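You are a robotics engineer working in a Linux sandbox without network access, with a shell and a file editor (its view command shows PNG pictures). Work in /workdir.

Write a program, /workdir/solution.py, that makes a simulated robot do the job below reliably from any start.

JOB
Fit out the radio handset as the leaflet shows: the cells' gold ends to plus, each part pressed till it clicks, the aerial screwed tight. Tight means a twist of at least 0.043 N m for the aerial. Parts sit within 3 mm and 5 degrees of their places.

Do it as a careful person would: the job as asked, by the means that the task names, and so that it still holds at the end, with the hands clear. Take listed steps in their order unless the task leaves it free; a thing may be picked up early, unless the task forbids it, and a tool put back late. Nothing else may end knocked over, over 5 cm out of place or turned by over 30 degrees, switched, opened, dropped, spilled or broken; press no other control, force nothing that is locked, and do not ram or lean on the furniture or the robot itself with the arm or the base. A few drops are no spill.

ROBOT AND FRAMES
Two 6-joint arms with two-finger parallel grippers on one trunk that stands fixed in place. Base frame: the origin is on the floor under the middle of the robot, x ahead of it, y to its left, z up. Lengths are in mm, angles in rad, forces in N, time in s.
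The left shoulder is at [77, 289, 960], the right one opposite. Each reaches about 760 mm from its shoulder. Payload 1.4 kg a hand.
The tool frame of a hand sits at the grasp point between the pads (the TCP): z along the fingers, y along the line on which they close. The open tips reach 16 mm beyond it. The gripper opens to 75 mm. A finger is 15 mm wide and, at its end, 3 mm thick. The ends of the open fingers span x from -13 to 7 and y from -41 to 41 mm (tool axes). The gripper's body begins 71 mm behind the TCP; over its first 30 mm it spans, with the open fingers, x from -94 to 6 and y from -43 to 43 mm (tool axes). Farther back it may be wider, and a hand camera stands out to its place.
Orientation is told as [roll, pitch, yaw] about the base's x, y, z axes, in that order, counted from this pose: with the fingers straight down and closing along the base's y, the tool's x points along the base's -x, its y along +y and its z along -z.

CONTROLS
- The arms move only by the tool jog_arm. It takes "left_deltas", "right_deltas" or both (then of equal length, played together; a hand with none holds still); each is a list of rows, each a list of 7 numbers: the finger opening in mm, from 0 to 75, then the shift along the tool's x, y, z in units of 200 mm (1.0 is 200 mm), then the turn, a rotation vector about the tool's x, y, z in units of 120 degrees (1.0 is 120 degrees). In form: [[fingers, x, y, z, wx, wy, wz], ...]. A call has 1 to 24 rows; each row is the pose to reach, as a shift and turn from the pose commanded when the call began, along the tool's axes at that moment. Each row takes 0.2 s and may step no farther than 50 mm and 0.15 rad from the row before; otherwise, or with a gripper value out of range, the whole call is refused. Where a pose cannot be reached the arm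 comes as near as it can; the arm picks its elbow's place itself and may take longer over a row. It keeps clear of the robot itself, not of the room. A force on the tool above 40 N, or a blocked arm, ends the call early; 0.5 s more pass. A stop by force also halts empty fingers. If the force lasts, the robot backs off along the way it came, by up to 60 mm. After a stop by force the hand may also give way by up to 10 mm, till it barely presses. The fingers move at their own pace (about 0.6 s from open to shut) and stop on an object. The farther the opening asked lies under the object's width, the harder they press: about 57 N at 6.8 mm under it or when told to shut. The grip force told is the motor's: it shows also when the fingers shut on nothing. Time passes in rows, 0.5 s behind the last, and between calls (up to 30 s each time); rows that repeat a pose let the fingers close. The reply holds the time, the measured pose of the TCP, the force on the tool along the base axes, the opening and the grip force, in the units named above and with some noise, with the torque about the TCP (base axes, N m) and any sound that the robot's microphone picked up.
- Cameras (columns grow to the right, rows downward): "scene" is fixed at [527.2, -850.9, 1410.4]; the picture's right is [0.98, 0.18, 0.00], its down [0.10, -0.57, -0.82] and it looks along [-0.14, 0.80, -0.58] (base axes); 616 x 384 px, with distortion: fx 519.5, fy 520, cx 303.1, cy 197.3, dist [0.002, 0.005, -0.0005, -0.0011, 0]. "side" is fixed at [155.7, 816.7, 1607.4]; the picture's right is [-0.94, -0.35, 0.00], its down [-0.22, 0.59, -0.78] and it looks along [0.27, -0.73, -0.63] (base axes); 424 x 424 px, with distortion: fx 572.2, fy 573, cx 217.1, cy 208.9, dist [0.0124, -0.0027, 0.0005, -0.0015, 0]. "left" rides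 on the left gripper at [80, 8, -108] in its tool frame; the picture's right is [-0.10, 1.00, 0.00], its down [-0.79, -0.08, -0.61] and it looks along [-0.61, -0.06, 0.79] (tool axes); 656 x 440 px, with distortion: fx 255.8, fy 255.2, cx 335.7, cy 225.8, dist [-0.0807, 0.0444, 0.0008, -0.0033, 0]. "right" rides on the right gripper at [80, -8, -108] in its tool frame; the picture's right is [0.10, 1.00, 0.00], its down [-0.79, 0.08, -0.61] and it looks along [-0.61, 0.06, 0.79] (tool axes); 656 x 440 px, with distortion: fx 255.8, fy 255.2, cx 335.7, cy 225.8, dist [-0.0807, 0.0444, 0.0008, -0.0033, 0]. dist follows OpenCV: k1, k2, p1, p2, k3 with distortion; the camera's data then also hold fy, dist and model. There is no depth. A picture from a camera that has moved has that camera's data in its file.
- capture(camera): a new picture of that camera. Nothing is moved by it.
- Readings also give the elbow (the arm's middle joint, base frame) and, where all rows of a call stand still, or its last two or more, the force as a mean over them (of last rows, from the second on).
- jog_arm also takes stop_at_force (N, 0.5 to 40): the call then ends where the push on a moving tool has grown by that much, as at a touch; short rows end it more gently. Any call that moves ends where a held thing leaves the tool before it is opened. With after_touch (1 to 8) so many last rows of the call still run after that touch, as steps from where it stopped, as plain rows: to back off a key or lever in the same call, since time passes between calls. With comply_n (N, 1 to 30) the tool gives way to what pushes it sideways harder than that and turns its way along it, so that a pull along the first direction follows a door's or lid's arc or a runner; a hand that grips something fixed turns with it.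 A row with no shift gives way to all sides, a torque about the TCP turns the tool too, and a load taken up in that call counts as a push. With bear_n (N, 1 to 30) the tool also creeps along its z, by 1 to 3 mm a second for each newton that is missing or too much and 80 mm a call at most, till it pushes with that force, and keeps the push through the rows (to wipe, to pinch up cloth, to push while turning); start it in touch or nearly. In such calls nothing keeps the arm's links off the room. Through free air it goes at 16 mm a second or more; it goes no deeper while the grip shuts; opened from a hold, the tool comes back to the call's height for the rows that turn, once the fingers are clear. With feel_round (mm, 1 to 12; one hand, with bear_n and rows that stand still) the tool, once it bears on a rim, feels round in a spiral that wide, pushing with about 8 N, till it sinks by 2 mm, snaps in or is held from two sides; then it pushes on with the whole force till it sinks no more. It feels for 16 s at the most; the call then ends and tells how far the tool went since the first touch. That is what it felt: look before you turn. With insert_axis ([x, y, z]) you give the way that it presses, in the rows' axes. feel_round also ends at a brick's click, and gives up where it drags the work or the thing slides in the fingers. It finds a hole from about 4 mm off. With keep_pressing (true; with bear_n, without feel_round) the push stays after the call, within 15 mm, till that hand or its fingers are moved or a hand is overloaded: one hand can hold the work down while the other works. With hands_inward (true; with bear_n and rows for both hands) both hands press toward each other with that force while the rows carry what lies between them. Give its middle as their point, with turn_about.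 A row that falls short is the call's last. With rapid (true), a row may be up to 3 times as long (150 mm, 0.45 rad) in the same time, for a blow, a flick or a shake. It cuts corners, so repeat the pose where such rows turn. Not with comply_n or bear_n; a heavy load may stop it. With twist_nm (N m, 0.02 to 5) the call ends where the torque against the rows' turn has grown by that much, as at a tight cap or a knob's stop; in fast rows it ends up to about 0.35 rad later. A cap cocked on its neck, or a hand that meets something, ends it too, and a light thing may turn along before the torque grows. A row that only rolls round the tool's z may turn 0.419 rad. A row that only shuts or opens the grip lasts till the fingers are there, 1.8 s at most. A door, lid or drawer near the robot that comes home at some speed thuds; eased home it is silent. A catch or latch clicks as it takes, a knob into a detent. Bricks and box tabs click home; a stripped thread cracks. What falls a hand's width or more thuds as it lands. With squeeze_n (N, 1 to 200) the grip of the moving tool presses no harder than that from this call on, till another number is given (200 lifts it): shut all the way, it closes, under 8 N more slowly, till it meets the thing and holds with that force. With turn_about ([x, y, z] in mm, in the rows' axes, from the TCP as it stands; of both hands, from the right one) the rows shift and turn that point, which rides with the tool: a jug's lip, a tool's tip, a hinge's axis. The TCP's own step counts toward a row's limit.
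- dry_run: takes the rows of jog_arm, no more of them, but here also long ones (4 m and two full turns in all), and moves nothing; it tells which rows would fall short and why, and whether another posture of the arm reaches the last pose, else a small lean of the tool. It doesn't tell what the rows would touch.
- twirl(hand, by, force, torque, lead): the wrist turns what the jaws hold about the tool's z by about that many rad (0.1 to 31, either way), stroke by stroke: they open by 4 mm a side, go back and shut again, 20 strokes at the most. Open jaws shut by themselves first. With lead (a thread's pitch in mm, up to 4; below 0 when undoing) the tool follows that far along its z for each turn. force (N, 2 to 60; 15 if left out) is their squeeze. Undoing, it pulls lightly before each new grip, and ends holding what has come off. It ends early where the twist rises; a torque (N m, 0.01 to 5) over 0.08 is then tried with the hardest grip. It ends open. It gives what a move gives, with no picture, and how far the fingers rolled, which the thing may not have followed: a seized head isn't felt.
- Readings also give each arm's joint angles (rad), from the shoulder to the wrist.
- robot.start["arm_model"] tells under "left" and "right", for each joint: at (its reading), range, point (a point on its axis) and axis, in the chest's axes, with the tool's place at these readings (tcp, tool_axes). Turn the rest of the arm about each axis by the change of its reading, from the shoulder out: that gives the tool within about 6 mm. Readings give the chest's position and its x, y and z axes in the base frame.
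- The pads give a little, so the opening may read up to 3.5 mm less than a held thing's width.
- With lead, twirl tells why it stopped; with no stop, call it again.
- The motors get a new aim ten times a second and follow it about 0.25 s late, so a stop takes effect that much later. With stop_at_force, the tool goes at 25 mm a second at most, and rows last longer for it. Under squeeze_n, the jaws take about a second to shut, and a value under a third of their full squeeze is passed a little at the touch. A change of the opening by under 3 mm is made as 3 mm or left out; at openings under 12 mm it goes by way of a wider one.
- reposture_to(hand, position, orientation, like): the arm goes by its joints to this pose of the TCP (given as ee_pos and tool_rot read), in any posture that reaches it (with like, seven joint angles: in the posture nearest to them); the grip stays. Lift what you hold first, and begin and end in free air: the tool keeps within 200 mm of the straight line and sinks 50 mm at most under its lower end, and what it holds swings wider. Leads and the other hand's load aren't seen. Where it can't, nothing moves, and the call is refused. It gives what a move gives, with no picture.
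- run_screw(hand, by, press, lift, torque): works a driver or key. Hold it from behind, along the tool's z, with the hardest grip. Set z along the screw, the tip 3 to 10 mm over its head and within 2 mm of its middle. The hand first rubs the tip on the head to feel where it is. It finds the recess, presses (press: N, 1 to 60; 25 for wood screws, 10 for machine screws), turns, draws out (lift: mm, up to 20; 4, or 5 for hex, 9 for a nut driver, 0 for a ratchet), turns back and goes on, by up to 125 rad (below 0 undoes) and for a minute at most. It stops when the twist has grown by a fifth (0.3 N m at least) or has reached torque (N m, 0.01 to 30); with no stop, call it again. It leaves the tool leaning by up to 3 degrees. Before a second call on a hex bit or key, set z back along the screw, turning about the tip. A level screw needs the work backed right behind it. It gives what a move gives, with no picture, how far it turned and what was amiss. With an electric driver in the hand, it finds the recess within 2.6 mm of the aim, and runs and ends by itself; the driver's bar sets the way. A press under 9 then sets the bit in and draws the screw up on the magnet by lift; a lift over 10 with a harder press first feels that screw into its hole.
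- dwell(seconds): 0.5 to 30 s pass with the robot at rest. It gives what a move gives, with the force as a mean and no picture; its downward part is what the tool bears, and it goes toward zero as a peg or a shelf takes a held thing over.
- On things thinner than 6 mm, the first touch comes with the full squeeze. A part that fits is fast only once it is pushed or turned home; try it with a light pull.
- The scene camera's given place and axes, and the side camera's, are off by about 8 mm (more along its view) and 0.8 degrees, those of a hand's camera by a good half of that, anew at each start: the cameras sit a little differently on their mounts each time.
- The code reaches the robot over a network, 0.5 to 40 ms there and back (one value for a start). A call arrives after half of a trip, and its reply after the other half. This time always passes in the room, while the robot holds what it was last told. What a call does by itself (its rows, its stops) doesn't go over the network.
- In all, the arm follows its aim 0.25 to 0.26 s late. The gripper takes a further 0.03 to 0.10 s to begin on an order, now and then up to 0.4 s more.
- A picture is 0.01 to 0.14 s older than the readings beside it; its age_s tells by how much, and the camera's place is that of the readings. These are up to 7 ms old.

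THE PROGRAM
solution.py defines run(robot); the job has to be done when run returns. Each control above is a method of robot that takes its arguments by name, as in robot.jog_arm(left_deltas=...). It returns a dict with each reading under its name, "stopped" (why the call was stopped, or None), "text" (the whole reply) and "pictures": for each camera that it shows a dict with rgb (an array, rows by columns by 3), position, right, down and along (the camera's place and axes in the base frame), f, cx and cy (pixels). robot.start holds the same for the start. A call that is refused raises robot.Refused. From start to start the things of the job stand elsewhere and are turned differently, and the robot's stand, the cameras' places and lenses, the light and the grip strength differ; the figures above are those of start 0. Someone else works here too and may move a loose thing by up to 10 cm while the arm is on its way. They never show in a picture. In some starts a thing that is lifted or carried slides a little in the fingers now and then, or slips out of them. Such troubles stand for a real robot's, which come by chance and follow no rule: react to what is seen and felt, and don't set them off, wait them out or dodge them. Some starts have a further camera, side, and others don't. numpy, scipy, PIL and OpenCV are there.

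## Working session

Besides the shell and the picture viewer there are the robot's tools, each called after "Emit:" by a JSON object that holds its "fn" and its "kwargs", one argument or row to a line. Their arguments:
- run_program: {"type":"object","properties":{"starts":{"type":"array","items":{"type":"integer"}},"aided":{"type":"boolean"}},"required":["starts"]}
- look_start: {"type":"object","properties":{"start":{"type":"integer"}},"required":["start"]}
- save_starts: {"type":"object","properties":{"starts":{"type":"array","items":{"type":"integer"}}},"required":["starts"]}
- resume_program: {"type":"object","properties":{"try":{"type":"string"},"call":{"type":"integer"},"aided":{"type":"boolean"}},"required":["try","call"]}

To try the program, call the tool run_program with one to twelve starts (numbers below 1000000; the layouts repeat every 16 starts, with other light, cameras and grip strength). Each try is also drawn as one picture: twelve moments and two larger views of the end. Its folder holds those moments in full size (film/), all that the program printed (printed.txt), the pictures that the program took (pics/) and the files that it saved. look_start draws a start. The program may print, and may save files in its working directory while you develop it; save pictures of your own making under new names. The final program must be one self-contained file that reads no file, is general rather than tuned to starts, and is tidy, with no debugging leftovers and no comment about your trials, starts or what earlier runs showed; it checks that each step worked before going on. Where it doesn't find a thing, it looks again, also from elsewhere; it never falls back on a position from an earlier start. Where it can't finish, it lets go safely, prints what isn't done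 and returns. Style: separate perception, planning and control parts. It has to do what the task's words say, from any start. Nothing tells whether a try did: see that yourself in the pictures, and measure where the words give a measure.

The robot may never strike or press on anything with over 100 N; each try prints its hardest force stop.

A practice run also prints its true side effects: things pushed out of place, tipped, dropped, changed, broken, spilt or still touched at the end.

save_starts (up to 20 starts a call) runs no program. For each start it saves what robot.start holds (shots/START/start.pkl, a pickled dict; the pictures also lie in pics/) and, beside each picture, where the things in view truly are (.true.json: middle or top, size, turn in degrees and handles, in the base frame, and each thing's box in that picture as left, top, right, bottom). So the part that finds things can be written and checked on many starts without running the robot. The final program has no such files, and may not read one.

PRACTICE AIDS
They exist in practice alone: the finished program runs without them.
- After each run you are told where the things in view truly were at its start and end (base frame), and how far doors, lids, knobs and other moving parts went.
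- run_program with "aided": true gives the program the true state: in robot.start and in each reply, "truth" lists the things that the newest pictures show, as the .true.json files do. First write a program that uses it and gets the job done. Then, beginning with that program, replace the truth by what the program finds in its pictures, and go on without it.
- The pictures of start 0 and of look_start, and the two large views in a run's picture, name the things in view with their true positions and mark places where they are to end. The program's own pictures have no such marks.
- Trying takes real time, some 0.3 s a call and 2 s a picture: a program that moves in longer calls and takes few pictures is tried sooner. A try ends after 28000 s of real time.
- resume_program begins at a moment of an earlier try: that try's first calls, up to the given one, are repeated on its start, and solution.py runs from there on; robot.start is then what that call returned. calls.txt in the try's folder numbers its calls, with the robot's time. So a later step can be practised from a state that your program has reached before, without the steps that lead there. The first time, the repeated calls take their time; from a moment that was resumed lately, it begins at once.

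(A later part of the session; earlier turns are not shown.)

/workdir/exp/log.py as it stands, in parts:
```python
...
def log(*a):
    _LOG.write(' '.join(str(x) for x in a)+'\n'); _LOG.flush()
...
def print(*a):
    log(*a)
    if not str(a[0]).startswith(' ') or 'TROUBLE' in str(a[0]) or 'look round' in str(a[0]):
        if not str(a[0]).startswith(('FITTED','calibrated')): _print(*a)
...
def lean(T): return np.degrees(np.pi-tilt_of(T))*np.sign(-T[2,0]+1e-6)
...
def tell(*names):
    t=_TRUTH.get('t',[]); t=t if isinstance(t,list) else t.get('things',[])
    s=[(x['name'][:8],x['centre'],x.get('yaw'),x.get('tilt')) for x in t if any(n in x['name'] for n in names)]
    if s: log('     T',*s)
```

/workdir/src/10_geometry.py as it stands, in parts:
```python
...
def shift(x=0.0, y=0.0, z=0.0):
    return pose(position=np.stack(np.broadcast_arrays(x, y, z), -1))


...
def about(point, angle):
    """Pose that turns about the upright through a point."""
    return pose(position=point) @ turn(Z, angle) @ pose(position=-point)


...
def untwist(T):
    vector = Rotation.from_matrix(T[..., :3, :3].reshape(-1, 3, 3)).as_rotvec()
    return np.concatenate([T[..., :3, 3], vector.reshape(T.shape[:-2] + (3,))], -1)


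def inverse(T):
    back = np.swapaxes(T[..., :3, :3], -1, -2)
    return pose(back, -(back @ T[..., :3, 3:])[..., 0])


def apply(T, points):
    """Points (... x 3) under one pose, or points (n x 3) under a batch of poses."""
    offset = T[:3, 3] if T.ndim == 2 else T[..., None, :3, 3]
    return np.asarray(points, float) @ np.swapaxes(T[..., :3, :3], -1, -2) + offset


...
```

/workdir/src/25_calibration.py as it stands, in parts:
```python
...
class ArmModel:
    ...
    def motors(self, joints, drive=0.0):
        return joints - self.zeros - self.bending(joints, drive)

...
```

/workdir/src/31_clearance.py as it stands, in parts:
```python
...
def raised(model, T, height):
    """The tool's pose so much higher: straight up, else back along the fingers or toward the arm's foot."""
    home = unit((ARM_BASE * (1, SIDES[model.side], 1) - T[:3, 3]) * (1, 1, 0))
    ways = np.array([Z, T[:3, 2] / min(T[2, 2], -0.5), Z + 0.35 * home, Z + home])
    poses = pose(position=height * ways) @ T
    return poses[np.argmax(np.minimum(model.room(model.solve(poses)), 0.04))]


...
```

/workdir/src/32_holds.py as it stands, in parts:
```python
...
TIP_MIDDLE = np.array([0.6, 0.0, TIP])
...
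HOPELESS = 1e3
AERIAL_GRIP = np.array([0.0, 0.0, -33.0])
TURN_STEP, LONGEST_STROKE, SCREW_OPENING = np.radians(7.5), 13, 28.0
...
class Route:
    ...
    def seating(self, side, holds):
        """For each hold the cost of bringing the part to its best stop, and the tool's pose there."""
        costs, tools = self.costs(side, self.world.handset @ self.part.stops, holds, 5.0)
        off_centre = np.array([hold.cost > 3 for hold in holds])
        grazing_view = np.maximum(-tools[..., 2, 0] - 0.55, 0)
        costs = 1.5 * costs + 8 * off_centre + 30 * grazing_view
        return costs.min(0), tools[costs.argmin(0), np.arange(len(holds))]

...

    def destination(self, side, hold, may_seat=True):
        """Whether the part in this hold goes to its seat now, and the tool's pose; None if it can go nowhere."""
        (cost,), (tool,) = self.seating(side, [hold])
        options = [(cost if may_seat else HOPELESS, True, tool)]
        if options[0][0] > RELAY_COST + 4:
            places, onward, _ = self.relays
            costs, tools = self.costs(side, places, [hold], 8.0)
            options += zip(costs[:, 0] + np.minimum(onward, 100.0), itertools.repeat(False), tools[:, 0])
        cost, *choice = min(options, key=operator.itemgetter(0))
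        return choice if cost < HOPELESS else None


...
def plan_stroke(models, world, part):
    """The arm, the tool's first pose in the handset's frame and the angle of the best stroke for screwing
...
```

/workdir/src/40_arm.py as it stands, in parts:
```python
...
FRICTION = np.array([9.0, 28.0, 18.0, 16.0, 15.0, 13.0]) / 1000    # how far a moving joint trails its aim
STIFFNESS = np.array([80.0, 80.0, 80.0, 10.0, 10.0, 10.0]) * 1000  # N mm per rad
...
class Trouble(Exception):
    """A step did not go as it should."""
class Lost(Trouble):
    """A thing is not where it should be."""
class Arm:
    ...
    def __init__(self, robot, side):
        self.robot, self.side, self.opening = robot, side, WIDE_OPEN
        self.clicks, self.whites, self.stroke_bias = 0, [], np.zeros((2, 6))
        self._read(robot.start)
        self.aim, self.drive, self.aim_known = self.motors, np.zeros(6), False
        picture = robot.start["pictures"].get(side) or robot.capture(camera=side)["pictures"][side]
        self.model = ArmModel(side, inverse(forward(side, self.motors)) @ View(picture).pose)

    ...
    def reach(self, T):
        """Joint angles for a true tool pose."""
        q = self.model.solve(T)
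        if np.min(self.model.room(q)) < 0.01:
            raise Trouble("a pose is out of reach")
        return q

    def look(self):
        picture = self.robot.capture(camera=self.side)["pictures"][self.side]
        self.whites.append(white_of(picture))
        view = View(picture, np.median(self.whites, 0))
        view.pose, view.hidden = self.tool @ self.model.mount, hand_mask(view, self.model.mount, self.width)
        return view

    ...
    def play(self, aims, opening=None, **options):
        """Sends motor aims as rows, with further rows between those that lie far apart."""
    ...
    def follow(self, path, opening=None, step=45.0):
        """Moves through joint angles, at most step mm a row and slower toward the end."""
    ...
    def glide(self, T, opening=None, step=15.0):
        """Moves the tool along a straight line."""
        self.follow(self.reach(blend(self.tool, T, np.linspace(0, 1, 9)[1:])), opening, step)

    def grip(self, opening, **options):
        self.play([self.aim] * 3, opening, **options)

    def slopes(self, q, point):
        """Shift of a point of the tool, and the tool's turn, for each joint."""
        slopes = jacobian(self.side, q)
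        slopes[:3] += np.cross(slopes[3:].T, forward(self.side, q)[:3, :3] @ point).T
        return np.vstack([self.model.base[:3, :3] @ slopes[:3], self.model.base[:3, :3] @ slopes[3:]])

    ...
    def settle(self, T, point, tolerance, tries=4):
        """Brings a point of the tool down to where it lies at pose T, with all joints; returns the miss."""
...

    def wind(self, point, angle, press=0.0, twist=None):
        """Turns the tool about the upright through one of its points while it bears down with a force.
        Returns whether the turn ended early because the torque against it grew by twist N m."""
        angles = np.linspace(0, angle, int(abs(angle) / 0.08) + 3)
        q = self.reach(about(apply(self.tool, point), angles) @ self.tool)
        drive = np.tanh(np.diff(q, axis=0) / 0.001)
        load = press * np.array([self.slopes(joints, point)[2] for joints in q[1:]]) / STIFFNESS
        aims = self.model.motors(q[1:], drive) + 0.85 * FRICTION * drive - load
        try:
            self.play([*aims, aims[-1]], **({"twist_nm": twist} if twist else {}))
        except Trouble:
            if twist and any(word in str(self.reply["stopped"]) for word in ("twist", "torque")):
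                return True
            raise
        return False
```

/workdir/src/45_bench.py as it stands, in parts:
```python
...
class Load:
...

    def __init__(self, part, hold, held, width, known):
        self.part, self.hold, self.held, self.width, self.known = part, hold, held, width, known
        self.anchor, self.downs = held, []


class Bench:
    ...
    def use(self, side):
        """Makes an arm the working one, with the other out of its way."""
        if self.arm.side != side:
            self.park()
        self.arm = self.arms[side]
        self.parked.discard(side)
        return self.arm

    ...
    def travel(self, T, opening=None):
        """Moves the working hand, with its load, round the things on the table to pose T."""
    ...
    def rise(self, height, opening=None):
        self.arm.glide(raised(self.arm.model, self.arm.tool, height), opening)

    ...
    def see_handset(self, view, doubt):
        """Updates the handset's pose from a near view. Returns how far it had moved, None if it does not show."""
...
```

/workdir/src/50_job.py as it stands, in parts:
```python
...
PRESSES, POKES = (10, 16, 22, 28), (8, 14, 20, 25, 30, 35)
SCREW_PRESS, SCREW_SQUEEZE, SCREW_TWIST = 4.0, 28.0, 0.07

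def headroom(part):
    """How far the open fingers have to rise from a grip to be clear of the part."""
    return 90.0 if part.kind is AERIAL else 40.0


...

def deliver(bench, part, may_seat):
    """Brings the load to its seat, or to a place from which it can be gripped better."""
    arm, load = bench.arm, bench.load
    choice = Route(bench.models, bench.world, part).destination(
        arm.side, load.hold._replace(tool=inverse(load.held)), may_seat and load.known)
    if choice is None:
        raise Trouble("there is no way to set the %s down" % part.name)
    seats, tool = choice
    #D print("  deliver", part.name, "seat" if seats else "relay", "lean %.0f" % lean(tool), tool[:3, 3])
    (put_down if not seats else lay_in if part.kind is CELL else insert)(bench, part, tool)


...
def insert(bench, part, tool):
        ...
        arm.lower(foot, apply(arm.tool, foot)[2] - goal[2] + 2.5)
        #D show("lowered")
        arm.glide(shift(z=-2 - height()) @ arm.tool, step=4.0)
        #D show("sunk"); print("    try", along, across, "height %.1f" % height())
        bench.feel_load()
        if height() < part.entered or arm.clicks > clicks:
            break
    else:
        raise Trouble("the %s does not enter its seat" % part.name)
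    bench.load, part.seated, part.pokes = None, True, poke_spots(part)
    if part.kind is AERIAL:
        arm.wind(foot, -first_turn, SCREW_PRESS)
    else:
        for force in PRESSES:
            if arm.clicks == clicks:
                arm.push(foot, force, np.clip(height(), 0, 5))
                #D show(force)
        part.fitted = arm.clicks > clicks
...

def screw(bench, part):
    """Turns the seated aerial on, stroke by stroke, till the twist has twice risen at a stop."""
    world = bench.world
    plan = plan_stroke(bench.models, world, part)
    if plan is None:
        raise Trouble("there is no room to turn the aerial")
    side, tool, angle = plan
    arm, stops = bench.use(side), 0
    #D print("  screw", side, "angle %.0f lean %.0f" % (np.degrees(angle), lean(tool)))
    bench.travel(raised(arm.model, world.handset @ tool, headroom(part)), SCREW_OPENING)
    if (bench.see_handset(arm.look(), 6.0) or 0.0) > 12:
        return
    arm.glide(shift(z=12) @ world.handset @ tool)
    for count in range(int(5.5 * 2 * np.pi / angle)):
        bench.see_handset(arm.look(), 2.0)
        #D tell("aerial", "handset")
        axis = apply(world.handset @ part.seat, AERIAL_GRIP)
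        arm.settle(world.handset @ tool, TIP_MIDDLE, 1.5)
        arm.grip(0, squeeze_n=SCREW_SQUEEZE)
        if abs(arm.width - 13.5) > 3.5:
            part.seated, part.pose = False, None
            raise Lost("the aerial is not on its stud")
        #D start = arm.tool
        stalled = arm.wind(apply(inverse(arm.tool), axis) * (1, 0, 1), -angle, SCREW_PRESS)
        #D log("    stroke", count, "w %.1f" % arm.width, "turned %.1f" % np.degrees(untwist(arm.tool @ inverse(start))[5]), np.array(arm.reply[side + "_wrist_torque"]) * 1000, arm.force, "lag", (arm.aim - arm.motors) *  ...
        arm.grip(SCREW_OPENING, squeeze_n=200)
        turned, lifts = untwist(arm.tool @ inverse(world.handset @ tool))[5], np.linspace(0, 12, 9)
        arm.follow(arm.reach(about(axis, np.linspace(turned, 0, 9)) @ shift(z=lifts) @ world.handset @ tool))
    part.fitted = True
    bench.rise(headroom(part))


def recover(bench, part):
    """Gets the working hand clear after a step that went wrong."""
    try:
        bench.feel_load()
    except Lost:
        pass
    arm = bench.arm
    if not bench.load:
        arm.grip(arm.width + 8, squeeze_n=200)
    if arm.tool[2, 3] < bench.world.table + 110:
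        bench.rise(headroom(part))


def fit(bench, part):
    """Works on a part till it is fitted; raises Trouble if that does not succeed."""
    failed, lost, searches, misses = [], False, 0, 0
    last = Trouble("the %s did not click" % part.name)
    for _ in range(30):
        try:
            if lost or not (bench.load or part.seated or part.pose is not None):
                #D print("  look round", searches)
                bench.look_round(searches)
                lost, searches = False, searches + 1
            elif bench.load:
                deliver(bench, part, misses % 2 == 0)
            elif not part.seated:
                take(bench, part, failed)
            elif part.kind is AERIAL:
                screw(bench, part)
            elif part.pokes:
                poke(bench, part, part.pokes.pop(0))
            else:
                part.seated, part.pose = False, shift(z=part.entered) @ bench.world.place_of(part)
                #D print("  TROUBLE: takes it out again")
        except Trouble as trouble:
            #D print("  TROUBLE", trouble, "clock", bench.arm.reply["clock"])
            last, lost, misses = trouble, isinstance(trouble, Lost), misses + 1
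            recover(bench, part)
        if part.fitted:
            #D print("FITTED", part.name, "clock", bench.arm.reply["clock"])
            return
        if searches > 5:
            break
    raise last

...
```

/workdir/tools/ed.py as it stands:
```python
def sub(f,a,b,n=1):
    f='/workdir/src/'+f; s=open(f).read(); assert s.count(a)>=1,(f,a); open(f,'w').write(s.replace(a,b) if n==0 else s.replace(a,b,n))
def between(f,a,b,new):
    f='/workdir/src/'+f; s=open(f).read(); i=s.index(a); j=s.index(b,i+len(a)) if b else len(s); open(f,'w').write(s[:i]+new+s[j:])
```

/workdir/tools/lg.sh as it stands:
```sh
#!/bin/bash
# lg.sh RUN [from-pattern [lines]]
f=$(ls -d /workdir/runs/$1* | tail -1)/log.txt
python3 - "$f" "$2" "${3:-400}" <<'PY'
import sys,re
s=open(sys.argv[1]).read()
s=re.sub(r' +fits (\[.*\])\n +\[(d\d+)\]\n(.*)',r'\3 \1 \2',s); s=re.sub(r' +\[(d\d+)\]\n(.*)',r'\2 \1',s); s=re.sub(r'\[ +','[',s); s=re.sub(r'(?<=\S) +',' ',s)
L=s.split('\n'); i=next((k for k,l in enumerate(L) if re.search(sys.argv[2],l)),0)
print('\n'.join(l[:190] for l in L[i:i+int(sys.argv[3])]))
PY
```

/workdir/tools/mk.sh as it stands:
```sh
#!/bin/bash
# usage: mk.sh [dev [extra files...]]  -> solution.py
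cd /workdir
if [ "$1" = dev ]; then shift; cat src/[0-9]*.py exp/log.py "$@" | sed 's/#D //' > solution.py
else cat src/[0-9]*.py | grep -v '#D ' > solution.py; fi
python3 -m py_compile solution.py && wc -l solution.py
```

View /workdir/tmp/a.png

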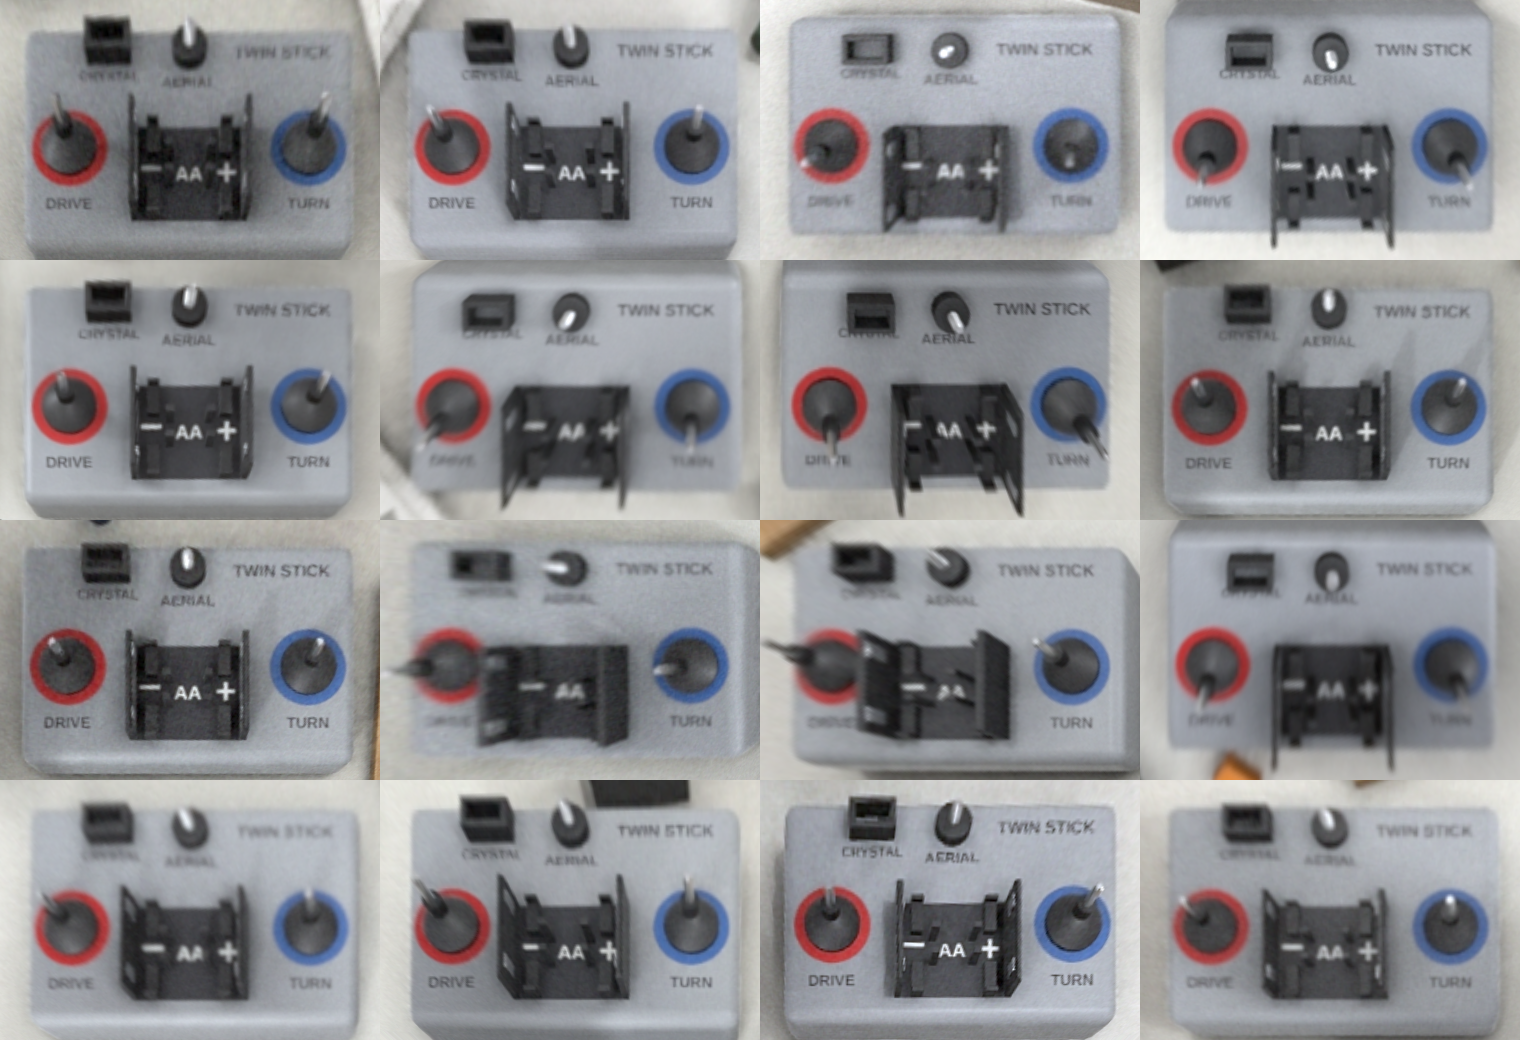

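```bash
cd /workdir && cat > /tmp/e.py <<'EOF'
exec(open('/workdir/tools/ed.py').read())
sub('32_holds.py','''    def destination(self, side, hold, may_seat=True):
        """Whether the part in this hold goes to its seat now, and the tool's pose; None if it can go nowhere."""
        (cost,), (tool,) = self.seating(side, [hold])
        options = [(cost if may_seat else HOPELESS, True, tool)]''','''    def destination(self, side, hold, trusted=True):
        """Whether the part in this hold goes to its seat now, and the tool's pose; None if it can go nowhere.
        A hold that is not trusted is changed for another if that can be done."""
        (cost,), (tool,) = self.seating(side, [hold])
        options = [(cost + (0 if trusted else 0.3 * HOPELESS), True, tool)]''')
sub('45_bench.py','''    def __init__(self, part, hold, held, width, known):
        self.part, self.hold, self.held, self.width, self.known = part, hold, held, width, known''','''    def __init__(self, part, hold, held, width, trusted):
        self.part, self.hold, self.held, self.width, self.trusted = part, hold, held, width, trusted''')
sub('50_job.py','def deliver(bench, part, may_seat):','def deliver(bench, part):')
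sub('50_job.py','may_seat and load.known)','load.trusted)')
sub('50_job.py','''    else:
        raise Trouble("the %s does not enter its seat" % part.name)''','''    else:
        load.trusted = False
        raise Trouble("the %s does not enter its seat" % part.name)''')
sub('50_job.py','deliver(bench, part, misses % 2 == 0)','deliver(bench, part)')
sub('50_job.py','failed, lost, searches, misses = [], False, 0, 0','failed, lost, searches = [], False, 0')
sub('50_job.py','last, lost, misses = trouble, isinstance(trouble, Lost), misses + 1','last, lost = trouble, isinstance(trouble, Lost)')
sub('50_job.py','SCREW_PRESS, SCREW_SQUEEZE, SCREW_TWIST = 4.0, 28.0, 0.07','''# with this squeeze the pads slip on the aerial at about 0.1 N m, well above the 0.043 N m that make it tight
SCREW_PRESS, SCREW_SQUEEZE, STALL_TORQUE, MOST_TURNS = 4.0, 28.0, 0.07, 7''')
between('40_arm.py','    def wind(',None,'''    def wind(self, point, angle, press=0.0):
        """Turns the tool about the upright through one of its points while it bears down with a force.
        Returns the torque against the turn at its end."""
        angles = np.linspace(0, angle, int(abs(angle) / 0.08) + 3)
        q = self.reach(about(apply(self.tool, point), angles) @ self.tool)
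        drive = np.tanh(np.diff(q, axis=0) / 0.001)
        load = press * np.array([self.slopes(joints, point)[2] for joints in q[1:]]) / STIFFNESS
        aims = self.model.motors(q[1:], drive) + 0.85 * FRICTION * drive - load
        self.play([*aims, aims[-1]])
        return -np.sign(angle) * self.reply[self.side + "_wrist_torque"][2]


''')
between('50_job.py','def screw(','def recover(','''def screw(bench, part):
    """Turns the seated aerial on, stroke by stroke, till the pads have twice slipped on it."""
    world = bench.world
    plan = plan_stroke(bench.models, world, part)
    if plan is None:
        raise Trouble("there is no room to turn the aerial")
    side, tool, angle = plan
    arm, torques = bench.use(side), []
    #D print("  screw", side, "angle %.0f lean %.0f" % (np.degrees(angle), lean(tool)))
    bench.travel(raised(arm.model, world.handset @ tool, headroom(part)), SCREW_OPENING)
    if (bench.see_handset(arm.look(), 6.0) or 0.0) > 12:
        return
    arm.glide(shift(z=12) @ world.handset @ tool)
    while not part.fitted and len(torques) < MOST_TURNS * 2 * np.pi / angle:
        bench.see_handset(arm.look(), 2.0)
        #D tell("aerial", "handset")
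        axis = apply(world.handset @ part.seat, AERIAL_GRIP)
        arm.settle(world.handset @ tool, TIP_MIDDLE, 1.5)
        if torques:
            arm.grip(0, squeeze_n=SCREW_SQUEEZE)
        if torques and abs(arm.width - 13.5) > 3.5:
            part.seated, part.pose = False, None
            raise Lost("the aerial is not on its stud")
        #D start = arm.tool
        torques.append(arm.wind(apply(inverse(arm.tool), axis) * (1, 0, 1), -angle, SCREW_PRESS * bool(torques)))
        #D log("    stroke", len(torques), "w %.1f" % arm.width, "turned %.1f" % np.degrees(untwist(arm.tool @ inverse(start))[5]), np.array(arm.reply[side + "_wrist_torque"]) * 1000, arm.force, "lag", (arm.aim - arm.motors) * 1000, "off", apply(inverse(arm.tool), axis), arm.reply.get("heard", ""))
        arm.grip(SCREW_OPENING, squeeze_n=200)
        turned, lifts = untwist(arm.tool @ inverse(world.handset @ tool))[5], np.linspace(0, 12, 9)
        arm.follow(arm.reach(about(axis, np.linspace(turned, 0, 9)) @ shift(z=lifts) @ world.handset @ tool))
        part.fitted = len(torques) > 5 and min(torques[-3:]) > np.median(torques[:-3]) + STALL_TORQUE
    #D print("  torques", np.round(np.array(torques) * 1000).astype(int))
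    part.fitted = True
    bench.rise(headroom(part))


''')
EOF
python3 /tmp/e.py && tools/mk.sh dev
```

```text
2217 solution.py
```

Emit:
{"fn": "run_program", "kwargs": {
  "starts": [1,2,3,4],
  "aided": true
}}

```text
start 1: the program ran to its end; ended at 2170 s after 1002 calls; force stops 0; side effects: none; picture: runs/032_start1/film.png
truly, at the start (base frame, mm): radio handset middle [522.0, 122.0, 767.0], turned -148.0 degrees; green cell middle [470.0, -12.0, 752.0], turned -93.0 degrees; green cell middle [447.0, -125.0, 747.0], turned 16.0 degrees; cell cover middle [352.0, 49.0, 752.0], turned 43.0 degrees; crystal middle [346.0, 222.0, 744.0], turned -102.0 degrees; red stick knob middle [389.0, 289.0, 750.0], turned 104.0 degrees; blue stick knob middle [544.0, 309.0, 750.0], turned 7.0 degrees; aerial middle [492.0, -62.0, 798.0], turned -90.0 degrees; yellow two-by-two sloped brick middle [405.0, -315.0, 752.0], turned 87.0 degrees; toy wheel middle [485.0, -411.0, 754.0], turned to 0.0 degrees (shut 0.0, open 360.0); red two-by-two sloped brick middle [480.0, -315.0, 752.0], turned 92.0 degrees; black two-by-two sloped brick middle [405.0, -225.0, 752.0], turned 94.0 degrees; toy wheel middle [485.0, -509.0, 754.0], turned to 0.0 degrees (shut 0.0, open 360.0); dark grey wheeled base middle [525.0, -460.0, 758.0], turned -90.0 degrees; black two-by-two sloped brick middle [480.0, -225.0, 752.0], turned 97.0 degrees; toy wheel middle [565.0, -411.0, 754.0], turned to 0.0 degrees (shut 0.0, open 360.0)
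truly, at the end (base frame, mm): radio handset middle [547.0, 120.0, 767.0], turned 175.0 degrees; green cell middle [551.0, 156.0, 781.0], turned 175.0 degrees; green cell middle [548.0, 126.0, 781.0], turned 177.0 degrees; cell cover middle [549.0, 141.0, 782.0], turned -5.0 degrees; crystal middle [583.0, 75.0, 782.0], turned -5.0 degrees; red stick knob middle [608.0, 122.0, 794.0], turned 22.0 degrees; blue stick knob middle [488.0, 133.0, 794.0], turned 120.0 degrees; aerial middle [544.0, 80.0, 825.0], turned -55.0 degrees; yellow two-by-two sloped brick middle [405.0, -315.0, 752.0], turned 87.0 degrees; black two-by-two sloped brick middle [405.0, -225.0, 752.0], turned 94.0 degrees; red two-by-two sloped brick middle [480.0, -315.0, 752.0], turned 92.0 degrees; toy wheel middle [485.0, -411.0, 754.0], turned to 0.0 degrees (shut 0.0, open 360.0); black two-by-two sloped brick middle [480.0, -225.0, 752.0], turned 97.0 degrees; dark grey wheeled base middle [525.0, -460.0, 758.0], turned -90.0 degrees; grey two-by-four building plate middle [555.0, -315.0, 745.0], turned -82.0 degrees; toy wheel middle [485.0, -509.0, 754.0], turned to 0.0 degrees (shut 0.0, open 360.0)
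truly, parts that move: toy wheel turns from 0 (shut) to 360 (open) degrees: 0 at the start, 0 to 0 on the way, 0 at the end; toy wheel turns from 0 (shut) to 360 (open) degrees: 0 at the start, 0 to 0 on the way, 0 at the end; toy wheel turns from 0 (shut) to 360 (open) degrees: 0 at the start, 0 to 0 on the way, 0 at the end; toy wheel turns from 0 (shut) to 360 (open) degrees: 0 at the start, 0 to 0 on the way, 0 at the end
  TROUBLE the left arm stopped: out of reach clock 847.2
  TROUBLE the left arm stopped: out of reach clock 907.4
  TROUBLE the left arm stopped: out of reach clock 994.1
  TROUBLE the left arm stopped: out of reach clock 1052.2
  TROUBLE the left arm stopped: out of reach clock 1112.4
  TROUBLE the left arm stopped: out of reach clock 1169.0
  TROUBLE the left arm stopped: out of reach clock 1228.9
  TROUBLE the left arm stopped: out of reach clock 1307.6
  TROUBLE the aerial is not on its stud clock 1383.9
  look round 0
  look round 1
  look round 2
  look round 3
  look round 4
  look round 5
Stopped: the aerial is not on its stud
Not fitted: aerial

start 2: the program ran to its end; ended at 3354 s after 1497 calls; force stops 28, the hardest at 40 N; side effects: none; picture: runs/032_start2/film.png
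truly, at the start (base frame, mm): radio handset middle [477.0, -79.0, 767.0], turned 149.0 degrees; green cell middle [627.0, 7.0, 747.0], turned -23.0 degrees; green cell middle [354.0, 1.0, 747.0], turned -66.0 degrees; cell cover middle [548.0, 58.0, 752.0], turned -26.0 degrees; crystal middle [421.0, 90.0, 744.0], turned -153.0 degrees; red stick knob middle [446.0, 167.0, 750.0], turned 113.0 degrees; blue stick knob middle [361.0, 63.0, 750.0], turned -59.0 degrees; aerial middle [689.0, -168.0, 798.0], turned -49.0 degrees; cell holder middle [650.0, -203.0, 750.0], turned -49.0 degrees; leaflet middle [735.0, 156.0, 873.0], turned -40.0 degrees
truly, at the end (base frame, mm): radio handset middle [498.0, -72.0, 767.0], turned 159.0 degrees; green cell middle [512.0, -38.0, 781.0], turned 160.0 degrees; green cell middle [501.0, -66.0, 781.0], turned 156.0 degrees; cell cover middle [506.0, -52.0, 782.0], turned -21.0 degrees; crystal middle [521.0, -125.0, 782.0], turned 159.0 degrees; red stick knob middle [557.0, -86.0, 794.0], turned 102.0 degrees; blue stick knob middle [446.0, -43.0, 794.0], turned 122.0 degrees; aerial middle [484.0, -109.0, 825.0], turned -4.0 degrees
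truly, parts that move: toy wheel turns from 0 (shut) to 360 (open) degrees: 0 at the start, 0 to 0 on the way, 0 at the end; toy wheel turns from 0 (shut) to 360 (open) degrees: 0 at the start, 0 to 0 on the way, 0 at the end; toy wheel turns from 0 (shut) to 360 (open) degrees: 0 at the start, 0 to 0 on the way, 0 at the end
ock 2337.7
  TROUBLE the right arm stopped: stopped in row 7 (right hand): the force on the tool passed its limit at 40 N (the readings are from after the stop); the commanded pose is now the measured one clock 2369.0
  TROUBLE the right arm stopped: stopped in row 7 (right hand): the force on the tool passed its limit at 40 N (the readings are from after the stop); the commanded pose is now the measured one clock 2505.1
  TROUBLE the right arm stopped: stopped in row 7 (right hand): the force on the tool passed its limit at 40 N (the readings are from after the stop); the commanded pose is now the measured one clock 2573.9
  TROUBLE the right arm stopped: stopped in row 7 (right hand): the force on the tool passed its limit at 40 N (the readings are from after the stop); the commanded pose is now the measured one clock 2639.9
  TROUBLE the right arm stopped: stopped in row 7 (right hand): the force on the tool passed its limit at 40 N (the readings are from after the stop); the commanded pose is now the measured one clock 2709.5
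  TROUBLE the right arm stopped: stopped in row 7 (right hand): the force on the tool passed its limit at 40 N (the readings are from after the stop); the commanded pose is now the measured one clock 2859.3
  TROUBLE the right arm stopped: stopped in row 9 (right hand): the force on the tool passed its limit at 40 N (the readings are from after the stop); the commanded pose is now the measured one clock 2953.0
  TROUBLE the right arm stopped: stopped in row 7 (right hand): the force on the tool passed its limit at 40 N (the readings are from after the stop); the commanded pose is now the measured one clock 3002.3
  TROUBLE the right arm stopped: stopped in row 7 (right hand): the force on the tool passed its limit at 40 N (the readings are from after the stop); the commanded pose is now the measured one clock 3259.1
  TROUBLE the right arm stopped: stopped in row 7 (right hand): the force on the tool passed its limit at 40 N (the readings are from after the stop); the commanded pose is now the measured one clock 3328.6
  TROUBLE the right arm stopped: stopped in row 9 (right hand): the force on the tool passed its limit at 40 N (the readings are from after the stop); the commanded pose is now the measured one clock 3343.7
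Stopped: the right arm stopped: stopped in row 9 (right hand): the force on the tool passed its limit at 40 N (the readings are from after the stop); the commanded pose is now the measured one
Not fitted: aerial

start 3: the program ran to its end; ended at 3382 s after 1601 calls; force stops 14, the hardest at 40 N; side effects: none; picture: runs/032_start3/film.png
truly, at the start (base frame, mm): radio handset middle [481.0, 114.0, 767.0], turned 8.0 degrees; green cell middle [631.0, -17.0, 747.0], turned 33.0 degrees; green cell middle [500.0, -134.0, 747.0], turned -143.0 degrees; cell cover middle [609.0, 294.0, 752.0], turned 11.0 degrees; crystal middle [394.0, 237.0, 744.0], turned 71.0 degrees; red stick knob middle [559.0, 220.0, 750.0], turned 79.0 degrees; blue stick knob middle [655.0, 172.0, 750.0], turned 148.0 degrees; aerial middle [523.0, -34.0, 798.0], turned -77.0 degrees; cell holder middle [472.0, -45.0, 750.0], turned -77.0 degrees; black two-by-two sloped brick middle [455.0, -225.0, 752.0], turned 94.0 degrees; black two-by-two sloped brick middle [530.0, -225.0, 752.0], turned 97.0 degrees; yellow two-by-two sloped brick middle [455.0, -315.0, 752.0], turned 87.0 degrees; red two-by-two sloped brick middle [530.0, -315.0, 752.0], turned 92.0 degrees; red two-by-two sloped brick middle [605.0, -225.0, 752.0], turned -90.0 degrees; grey two-by-four building plate middle [605.0, -315.0, 745.0], turned -82.0 degrees; toy wheel middle [535.0, -411.0, 754.0], turned to 0.0 degrees (shut 0.0, open 360.0)
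truly, at the end (base frame, mm): radio handset middle [518.0, 166.0, 767.0], turned -36.0 degrees; green cell middle [497.0, 136.0, 781.0], turned -35.0 degrees; green cell middle [514.0, 161.0, 781.0], turned -37.0 degrees; cell cover middle [506.0, 148.0, 782.0], turned -36.0 degrees; crystal middle [509.0, 222.0, 782.0], turned 144.0 degrees; red stick knob middle [464.0, 194.0, 794.0], turned 24.0 degrees; blue stick knob middle [562.0, 124.0, 794.0], turned 87.0 degrees; aerial middle [541.0, 198.0, 825.0], turned -52.0 degrees; yellow two-by-two sloped brick middle [455.0, -315.0, 752.0], turned 87.0 degrees; black two-by-two sloped brick middle [455.0, -225.0, 752.0], turned 94.0 degrees; red two-by-two sloped brick middle [530.0, -315.0, 752.0], turned 92.0 degrees; black two-by-two sloped brick middle [530.0, -225.0, 752.0], turned 97.0 degrees; toy wheel middle [535.0, -411.0, 754.0], turned to 0.0 degrees (shut 0.0, open 360.0); dark grey wheeled base middle [575.0, -460.0, 758.0], turned -90.0 degrees; toy wheel middle [535.0, -509.0, 754.0], turned to 0.0 degrees (shut 0.0, open 360.0); grey two-by-four building plate middle [605.0, -315.0, 745.0], turned -82.0 degrees
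truly, parts that move: toy wheel turns from 0 (shut) to 360 (open) degrees: 0 at the start, 0 to 0 on the way, 0 at the end; toy wheel turns from 0 (shut) to 360 (open) degrees: 0 at the start, 0 to 0 on the way, 0 at the end; toy wheel turns from 0 (shut) to 360 (open) degrees: 0 at the start, 0 to 0 on the way, 0 at the end
d pose is now the measured one clock 1496.4
  TROUBLE the left arm stopped: stopped in row 1 (left hand): the force on the tool passed its limit at 40 N (the readings are from after the stop); the commanded pose is now the measured one clock 1646.3
  TROUBLE the left arm stopped: stopped in row 1 (left hand): the force on the tool passed its limit at 40 N (the readings are from after the stop); the commanded pose is now the measured one clock 1675.9
  TROUBLE the left arm stopped: stopped in row 9 (left hand): the force on the tool passed its limit at 40 N (the readings are from after the stop); the commanded pose is now the measured one clock 1872.6
  TROUBLE the left arm stopped: stopped in row 9 (left hand): the force on the tool passed its limit at 40 N (the readings are from after the stop); the commanded pose is now the measured one clock 2053.6
  TROUBLE the left arm stopped: stopped in row 7 (left hand): the force on the tool passed its limit at 40 N (the readings are from after the stop); the commanded pose is now the measured one clock 2099.5
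  TROUBLE the left arm stopped: stopped in row 7 (left hand): the force on the tool passed its limit at 40 N (the readings are from after the stop); the commanded pose is now the measured one clock 2187.5
  TROUBLE the left arm stopped: stopped in row 7 (left hand): the force on the tool passed its limit at 40 N (the readings are from after the stop); the commanded pose is now the measured one clock 2214.9
  TROUBLE the left arm stopped: stopped in row 7 (left hand): the force on the tool passed its limit at 40 N (the readings are from after the stop); the commanded pose is now the measured one clock 2227.2
  TROUBLE the left arm stopped: stopped in row 8 (left hand): the force on the tool passed its limit at 40 N (the readings are from after the stop); the commanded pose is now the measured one clock 2387.3
  TROUBLE the left arm stopped: stopped in row 1 (left hand): the force on the tool passed its limit at 40 N (the readings are from after the stop); the commanded pose is now the measured one clock 2466.0
  TROUBLE the left arm stopped: stopped in row 7 (left hand): the force on the tool passed its limit at 40 N (the readings are from after the stop); the commanded pose is now the measured one clock 2511.5
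  TROUBLE the aerial is not on its stud clock 2634.5
  look round 0
  look round 1
  look round 2
  look round 3
  look round 4
  look round 5
Stopped: the aerial is not on its stud
Not fitted: aerial

start 4: the program ran to its end; ended at 1482 s after 736 calls; force stops 0; side effects: none; picture: runs/032_start4/film.png
truly, at the start (base frame, mm): radio handset middle [479.0, -11.0, 767.0], turned 2.0 degrees; green cell middle [612.0, -224.0, 747.0], turned 29.0 degrees; green cell middle [464.0, -132.0, 747.0], turned -8.0 degrees; cell cover middle [570.0, 140.0, 752.0], turned 147.0 degrees; crystal middle [433.0, 95.0, 744.0], turned 85.0 degrees; red stick knob middle [495.0, 205.0, 750.0], turned 173.0 degrees; blue stick knob middle [660.0, 227.0, 750.0], turned -169.0 degrees; aerial middle [527.0, -192.0, 798.0], turned -97.0 degrees; cell holder middle [475.0, -186.0, 750.0], turned -97.0 degrees; black two-by-two sloped brick middle [455.0, -325.0, 752.0], turned 94.0 degrees; black two-by-two sloped brick middle [530.0, -325.0, 752.0], turned 97.0 degrees; yellow two-by-two sloped brick middle [455.0, -415.0, 752.0], turned 87.0 degrees; red two-by-two sloped brick middle [605.0, -325.0, 752.0], turned -90.0 degrees; red two-by-two sloped brick middle [530.0, -415.0, 752.0], turned 92.0 degrees
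truly, at the end (base frame, mm): radio handset middle [456.0, 37.0, 767.0], turned 17.0 degrees; green cell middle [467.0, 3.0, 781.0], turned 15.0 degrees; green cell middle [458.0, 32.0, 781.0], turned 20.0 degrees; cell cover middle [462.0, 17.0, 782.0], turned -163.0 degrees; crystal middle [405.0, 65.0, 782.0], turned -163.0 degrees; red stick knob middle [401.0, 12.0, 794.0], turned 143.0 degrees; blue stick knob middle [515.0, 48.0, 794.0], turned -178.0 degrees; aerial middle [489.0, 3.0, 809.0], turned 1.0 degrees; black two-by-two sloped brick middle [455.0, -325.0, 752.0], turned 94.0 degrees; yellow two-by-two sloped brick middle [455.0, -415.0, 752.0], turned 87.0 degrees; black two-by-two sloped brick middle [530.0, -325.0, 752.0], turned 97.0 degrees; cell holder middle [477.0, -190.0, 750.0], turned -86.0 degrees; red two-by-two sloped brick middle [530.0, -415.0, 752.0], turned 92.0 degrees; red two-by-two sloped brick middle [605.0, -325.0, 752.0], turned -90.0 degrees; toy wheel middle [535.0, -511.0, 754.0], turned to 0.0 degrees (shut 0.0, open 360.0)
truly, parts that move: toy wheel turns from 0 (shut) to 360 (open) degrees: 0 at the start, 0 to 0 on the way, 0 at the end
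  TROUBLE the crystal is not where it was clock 361.2
  look round 0
  TROUBLE the aerial slipped out of the fingers clock 693.2
  look round 0
  look round 1
  look round 2
  look round 3
  look round 4
  look round 5
Stopped: the aerial slipped out of the fingers
Not fitted: aerial
```

```bash
cd /workdir && tools/lg.sh 032_start1 'take aerial' 130 | grep -v 'held False' | cut -c1-170
```

```text
  take aerial left cost 2.6 lean 23 skew 0.0 opening 34 [490.1 -54.2 797.3]
    part [0.1 -0.9 0.4 0.0 0.1 -7.3] d041
    part [-1.2 0.9 0.2 -0.0 0.1 0.1] d042
    part [-0.3 0.3 -0.1 0.0 0.0 -0.1] d043
    width 13.7 of 14.5 [-1.4 -0.6 -0.1 -0.1 -0.3 -0.1]
  deliver aerial seat lean 23 [534.2 96.5 803.6]
    handset moved [-1.0 -0.0 1.6 -0.1 0.2 0.2]
    handset moved [0.7 -0.4 -1.3 -0.0 0.1 -0.2]
    trimmed [-0.9 0.9 12.0 0.5 -0.5 0.1] [-0.2 0.2 0.2] w 13.7 
    lowered [-1.1 -0.2 8.7 0.1 -0.6 0.1] [-5.0 3.5 3.9] w 13.7 
    sunk [-1.0 1.8 5.0 0.2 -0.0 -0.1] [-0.8 -1.0 2.6] w 13.7 
    try 0 0 height 5.0
  screw left angle 97 lean 22
    handset moved [-0.0 4.9 0.9 0.2 0.0 2.6]
    handset moved [1.5 -0.7 -0.6 -0.1 -0.1 -0.1]
     T ('radio ha', [520.0, 117.0, 767.0], -145.0, 0) ('aerial', [543.0, 84.0, 827.0], -116.0, 0)
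    stroke 1 w 27.7 turned -97.0 [0.0 -10.0 70.0] [-6.2 1.2 -0.7] lag [-8.7 37.1 -34.2 32.0 -19.5 -20.0] off [8.9 -0.9 16.4] 
    handset moved [0.2 -0.4 0.1 -0.1 -0.0 0.1]
     T ('radio ha', [520.0, 117.0, 767.0], -145.0, 0) ('aerial', [544.0, 84.0, 827.0], -131.0, 0)
    stroke 2 w 14.0 turned -96.6 [-200.0 -30.0 90.0] [-7.3 2.5 4.2] lag [-2.0 47.8 0.9 17.7 -2.1 -22.1] off [3.3 -0.5 14.9] 
  TROUBLE the left arm stopped: out of reach clock 847.2
  screw left angle 97 lean 22
    handset moved [-1.3 1.7 0.1 0.2 0.1 -0.0]
    handset moved [1.1 -1.4 -0.1 -0.1 -0.2 -0.1]
     T ('radio ha', [521.0, 116.0, 767.0], -145.0, 0) ('aerial', [544.0, 84.0, 827.0], 134.0, 0)
    stroke 1 w 27.7 turned -97.4 [10.0 -50.0 50.0] [-7.6 2.0 0.3] lag [-9.3 28.2 -19.1 16.1 -19.3 -13.1] off [1.7 0.0 16.7] 
    handset moved [-0.0 0.2 0.1 -0.0 0.2 0.1]
     T ('radio ha', [521.0, 116.0, 767.0], -145.0, 0) ('aerial', [544.0, 84.0, 827.0], 140.0, 0)
    stroke 2 w 14.0 turned -96.1 [-330.0 160.0 70.0] [-6.4 2.8 3.9] lag [-0.9 53.0 -9.9 26.1 5.3 -31.3] off [5.7 0.6 13.7] 
  TROUBLE the left arm stopped: out of reach clock 907.4
  screw left angle 97 lean 22
    handset moved [-1.1 1.6 -0.1 0.1 -0.0 -0.0]
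    handset moved [0.8 -1.1 -0.0 -0.2 -0.0 0.1]
     T ('radio ha', [521.0, 116.0, 767.0], -145.0, 0) ('aerial', [544.0, 83.0, 827.0], 47.0, 0)
    stroke 1 w 28.1 turned -97.1 [-10.0 -20.0 40.0] [-8.1 2.4 0.2] lag [-6.4 24.4 -9.5 9.5 -16.4 -15.8] off [4.7 -1.4 16.1] 
    handset moved [0.2 0.3 0.2 0.0 -0.0 0.0]
     T ('radio ha', [521.0, 116.0, 767.0], -145.0, 0) ('aerial', [544.0, 83.0, 827.0], 60.0, 0)
    stroke 2 w 14.0 turned -96.3 [-20.0 -30.0 50.0] [-5.3 0.2 4.6] lag [0.4 48.9 -4.6 39.8 15.8 -28.3] off [5.6 -2.0 12.1] 
    handset moved [-3.5 5.7 -0.5 -0.0 -0.2 -4.4]
     T ('radio ha', [528.0, 113.0, 767.0], -149.0, 0) ('aerial', [548.0, 79.0, 827.0], -20.0, 0)
    stroke 3 w 14.0 turned -96.1 [-240.0 90.0 130.0] [-7.6 2.8 3.7] lag [-0.3 58.5 -16.2 30.0 0.9 -30.0] off [7.6 -0.2 13.2] 
  TROUBLE the left arm stopped: out of reach clock 994.1
  screw left angle 97 lean 22
    handset moved [-0.9 1.8 0.2 0.1 0.2 -0.1]
    handset moved [0.4 -0.8 0.3 -0.1 0.0 0.1]
     T ('radio ha', [528.0, 112.0, 767.0], -149.0, 0) ('aerial', [549.0, 78.0, 827.0], -116.0, 0)
    stroke 1 w 27.7 turned -97.2 [0.0 -10.0 90.0] [-7.2 2.0 0.4] lag [-8.0 26.9 -13.4 12.8 -17.1 -15.7] off [0.1 -0.6 15.6] 
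    handset moved [0.5 0.1 0.0 -0.0 -0.0 -0.0]
     T ('radio ha', [528.0, 112.0, 767.0], -149.0, 0) ('aerial', [549.0, 78.0, 827.0], -113.0, 0)
    stroke 2 w 14.0 turned -95.9 [-340.0 260.0 90.0] [-6.2 3.2 4.7] lag [1.2 49.6 -1.0 19.7 12.0 -32.1] off [3.0 -0.2 13.0] 
  TROUBLE the left arm stopped: out of reach clock 1052.2
  screw left angle 97 lean 22
    handset moved [-1.6 1.6 -0.1 0.2 0.1 0.1]
    handset moved [0.7 -1.4 0.2 -0.1 -0.1 0.1]
     T ('radio ha', [528.0, 112.0, 767.0], -149.0, 0) ('aerial', [549.0, 78.0, 826.0], 152.0, 0)
    stroke 1 w 28.1 turned -97.4 [20.0 -40.0 30.0] [-5.3 0.9 0.4] lag [-8.1 21.5 0.6 9.5 -16.5 -12.4] off [3.8 -2.7 15.4] 
    handset moved [0.6 0.2 -0.3 -0.1 0.0 -0.0]
     T ('radio ha', [529.0, 112.0, 767.0], -149.0, 0) ('aerial', [549.0, 78.0, 826.0], 149.0, 0)
    stroke 2 w 14.0 turned -96.5 [-290.0 170.0 50.0] [-7.3 3.3 4.8] lag [0.5 57.0 -14.0 26.9 10.1 -23.1] off [2.7 0.6 12.5] 
  TROUBLE the left arm stopped: out of reach clock 1112.4
  screw left angle 97 lean 22
    handset moved [-1.4 1.5 -0.2 0.1 0.0 0.2]
    handset moved [1.5 -0.4 0.1 -0.1 0.1 -0.0]
     T ('radio ha', [529.0, 112.0, 767.0], -149.0, 0) ('aerial', [550.0, 77.0, 826.0], 55.0, 0)
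    stroke 1 w 28.1 turned -97.2 [30.0 -50.0 50.0] [-8.4 2.3 1.2] lag [-7.7 37.3 -18.1 22.0 -12.3 -17.0] off [12.5 -2.8 14.5] 
    handset moved [-0.5 -0.0 0.3 0.1 -0.0 0.1]
     T ('radio ha', [529.0, 112.0, 767.0], -149.0, 0) ('aerial', [550.0, 77.0, 826.0], 11.0, 0)
    stroke 2 w 14.0 turned -96.3 [-380.0 270.0 50.0] [-4.5 2.3 4.3] lag [2.6 55.7 -13.1 29.9 19.2 -24.6] off [1.8 -0.6 12.4] 
  TROUBLE the left arm stopped: out of reach clock 1169.0
  screw left angle 97 lean 22
    handset moved [-2.5 3.4 -0.0 0.1 0.0 -1.3]
    handset moved [0.8 -1.8 -0.3 -0.2 0.1 0.1]
     T ('radio ha', [531.0, 110.0, 767.0], -150.0, 0) ('aerial', [551.0, 76.0, 826.0], -82.0, 0)
    stroke 1 w 28.1 turned -97.3 [20.0 -40.0 50.0] [-5.6 1.4 0.5] lag [-7.5 19.9 2.8 6.1 -16.5 -13.0] off [1.5 -2.5 15.4] 
    handset moved [0.5 0.6 0.2 0.1 -0.1 -0.1]
     T ('radio ha', [531.0, 110.0, 767.0], -150.0, 0) ('aerial', [551.0, 76.0, 826.0], -76.0, 0)
    stroke 2 w 14.0 turned -96.7 [-210.0 50.0 110.0] [-7.5 3.4 4.8] lag [0.0 50.5 0.5 15.9 4.9 -20.0] off [2.5 -0.3 12.6] 
  TROUBLE the left arm stopped: out of reach clock 1228.9
  screw left angle 97 lean 22
    handset moved [-1.1 0.6 0.9 0.3 0.1 0.2]
    handset moved [1.0 -0.4 -1.0 -0.4 -0.1 -0.2]
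     T ('radio ha', [532.0, 110.0, 767.0], -150.0, 0) ('aerial', [552.0, 75.0, 826.0], -172.0, 0)
    stroke 1 w 28.1 turned -97.2 [50.0 -30.0 70.0] [-4.6 0.9 0.6] lag [-7.5 28.5 -14.6 16.9 -15.9 -15.4] off [1.4 -1.4 15.4] 
    handset moved [-0.2 0.5 0.3 0.1 0.1 -0.0]
     T ('radio ha', [532.0, 110.0, 767.0], -150.0, 0) ('aerial', [552.0, 75.0, 826.0], -176.0, 0)
    stroke 2 w 14.0 turned -96.6 [-60.0 0.0 120.0] [-6.5 1.4 4.7] lag [0.6 48.6 1.4 27.6 21.4 -22.7] off [5.6 -1.4 11.1] 
    handset moved [-2.4 4.8 -0.3 -0.1 -0.2 -3.4]
     T ('radio ha', [537.0, 107.0, 767.0], -154.0, 0) ('aerial', [555.0, 71.0, 825.0], 103.0, 0)
    stroke 3 w 14.0 turned -96.3 [-240.0 140.0 100.0] [0.1 0.6 4.7] lag [-0.8 47.3 7.4 14.3 3.7 -26.8] off [5.9 -0.6 12.0] 
  TROUBLE the left arm stopped: out of reach clock 1307.6
  screw left angle 97 lean 22
    handset moved [-1.4 1.7 1.4 0.4 0.3 -0.0]
    handset moved [0.4 -1.1 -1.0 -0.1 -0.2 -0.0]
     T ('radio ha', [537.0, 106.0, 767.0], -153.0, 0) ('aerial', [555.0, 71.0, 825.0], 2.0, 0)
    stroke 1 w 27.7 turned -97.3 [20.0 -30.0 80.0] [-5.7 1.6 0.9] lag [-6.2 27.5 -5.9 13.3 -16.3 -11.6] off [8.4 -3.6 13.4] 
    handset moved [0.5 0.5 -0.1 -0.0 0.1 0.2]
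     T ('radio ha', [537.0, 106.0, 767.0], -153.0, 0) ('aerial', [555.0, 70.0, 825.0], 0.0, 0)
    stroke 2 w 14.0 turned -93.7 [60.0 -550.0 330.0] [-10.1 6.3 6.8] lag [11.0 61.5 -0.4 -32.0 -92.1 -32.1] off [-22.1 -11.2 21.8] 
    handset not seen
     T ('radio ha', [554.0, 132.0, 767.0], 177.0, 0) ('aerial', [551.0, 92.0, 825.0], -53.0, 0) d047
  TROUBLE the aerial is not on its stud clock 1383.9
  look round 0
  found aerial []
  look round 1
  found aerial []
  look round 2
  found aerial []
  look round 3
  found aerial []
  look round 4
  found aerial []
  look round 5
  found aerial []
Stopped: the aerial is not on its stud
Not fitted: aerial
```

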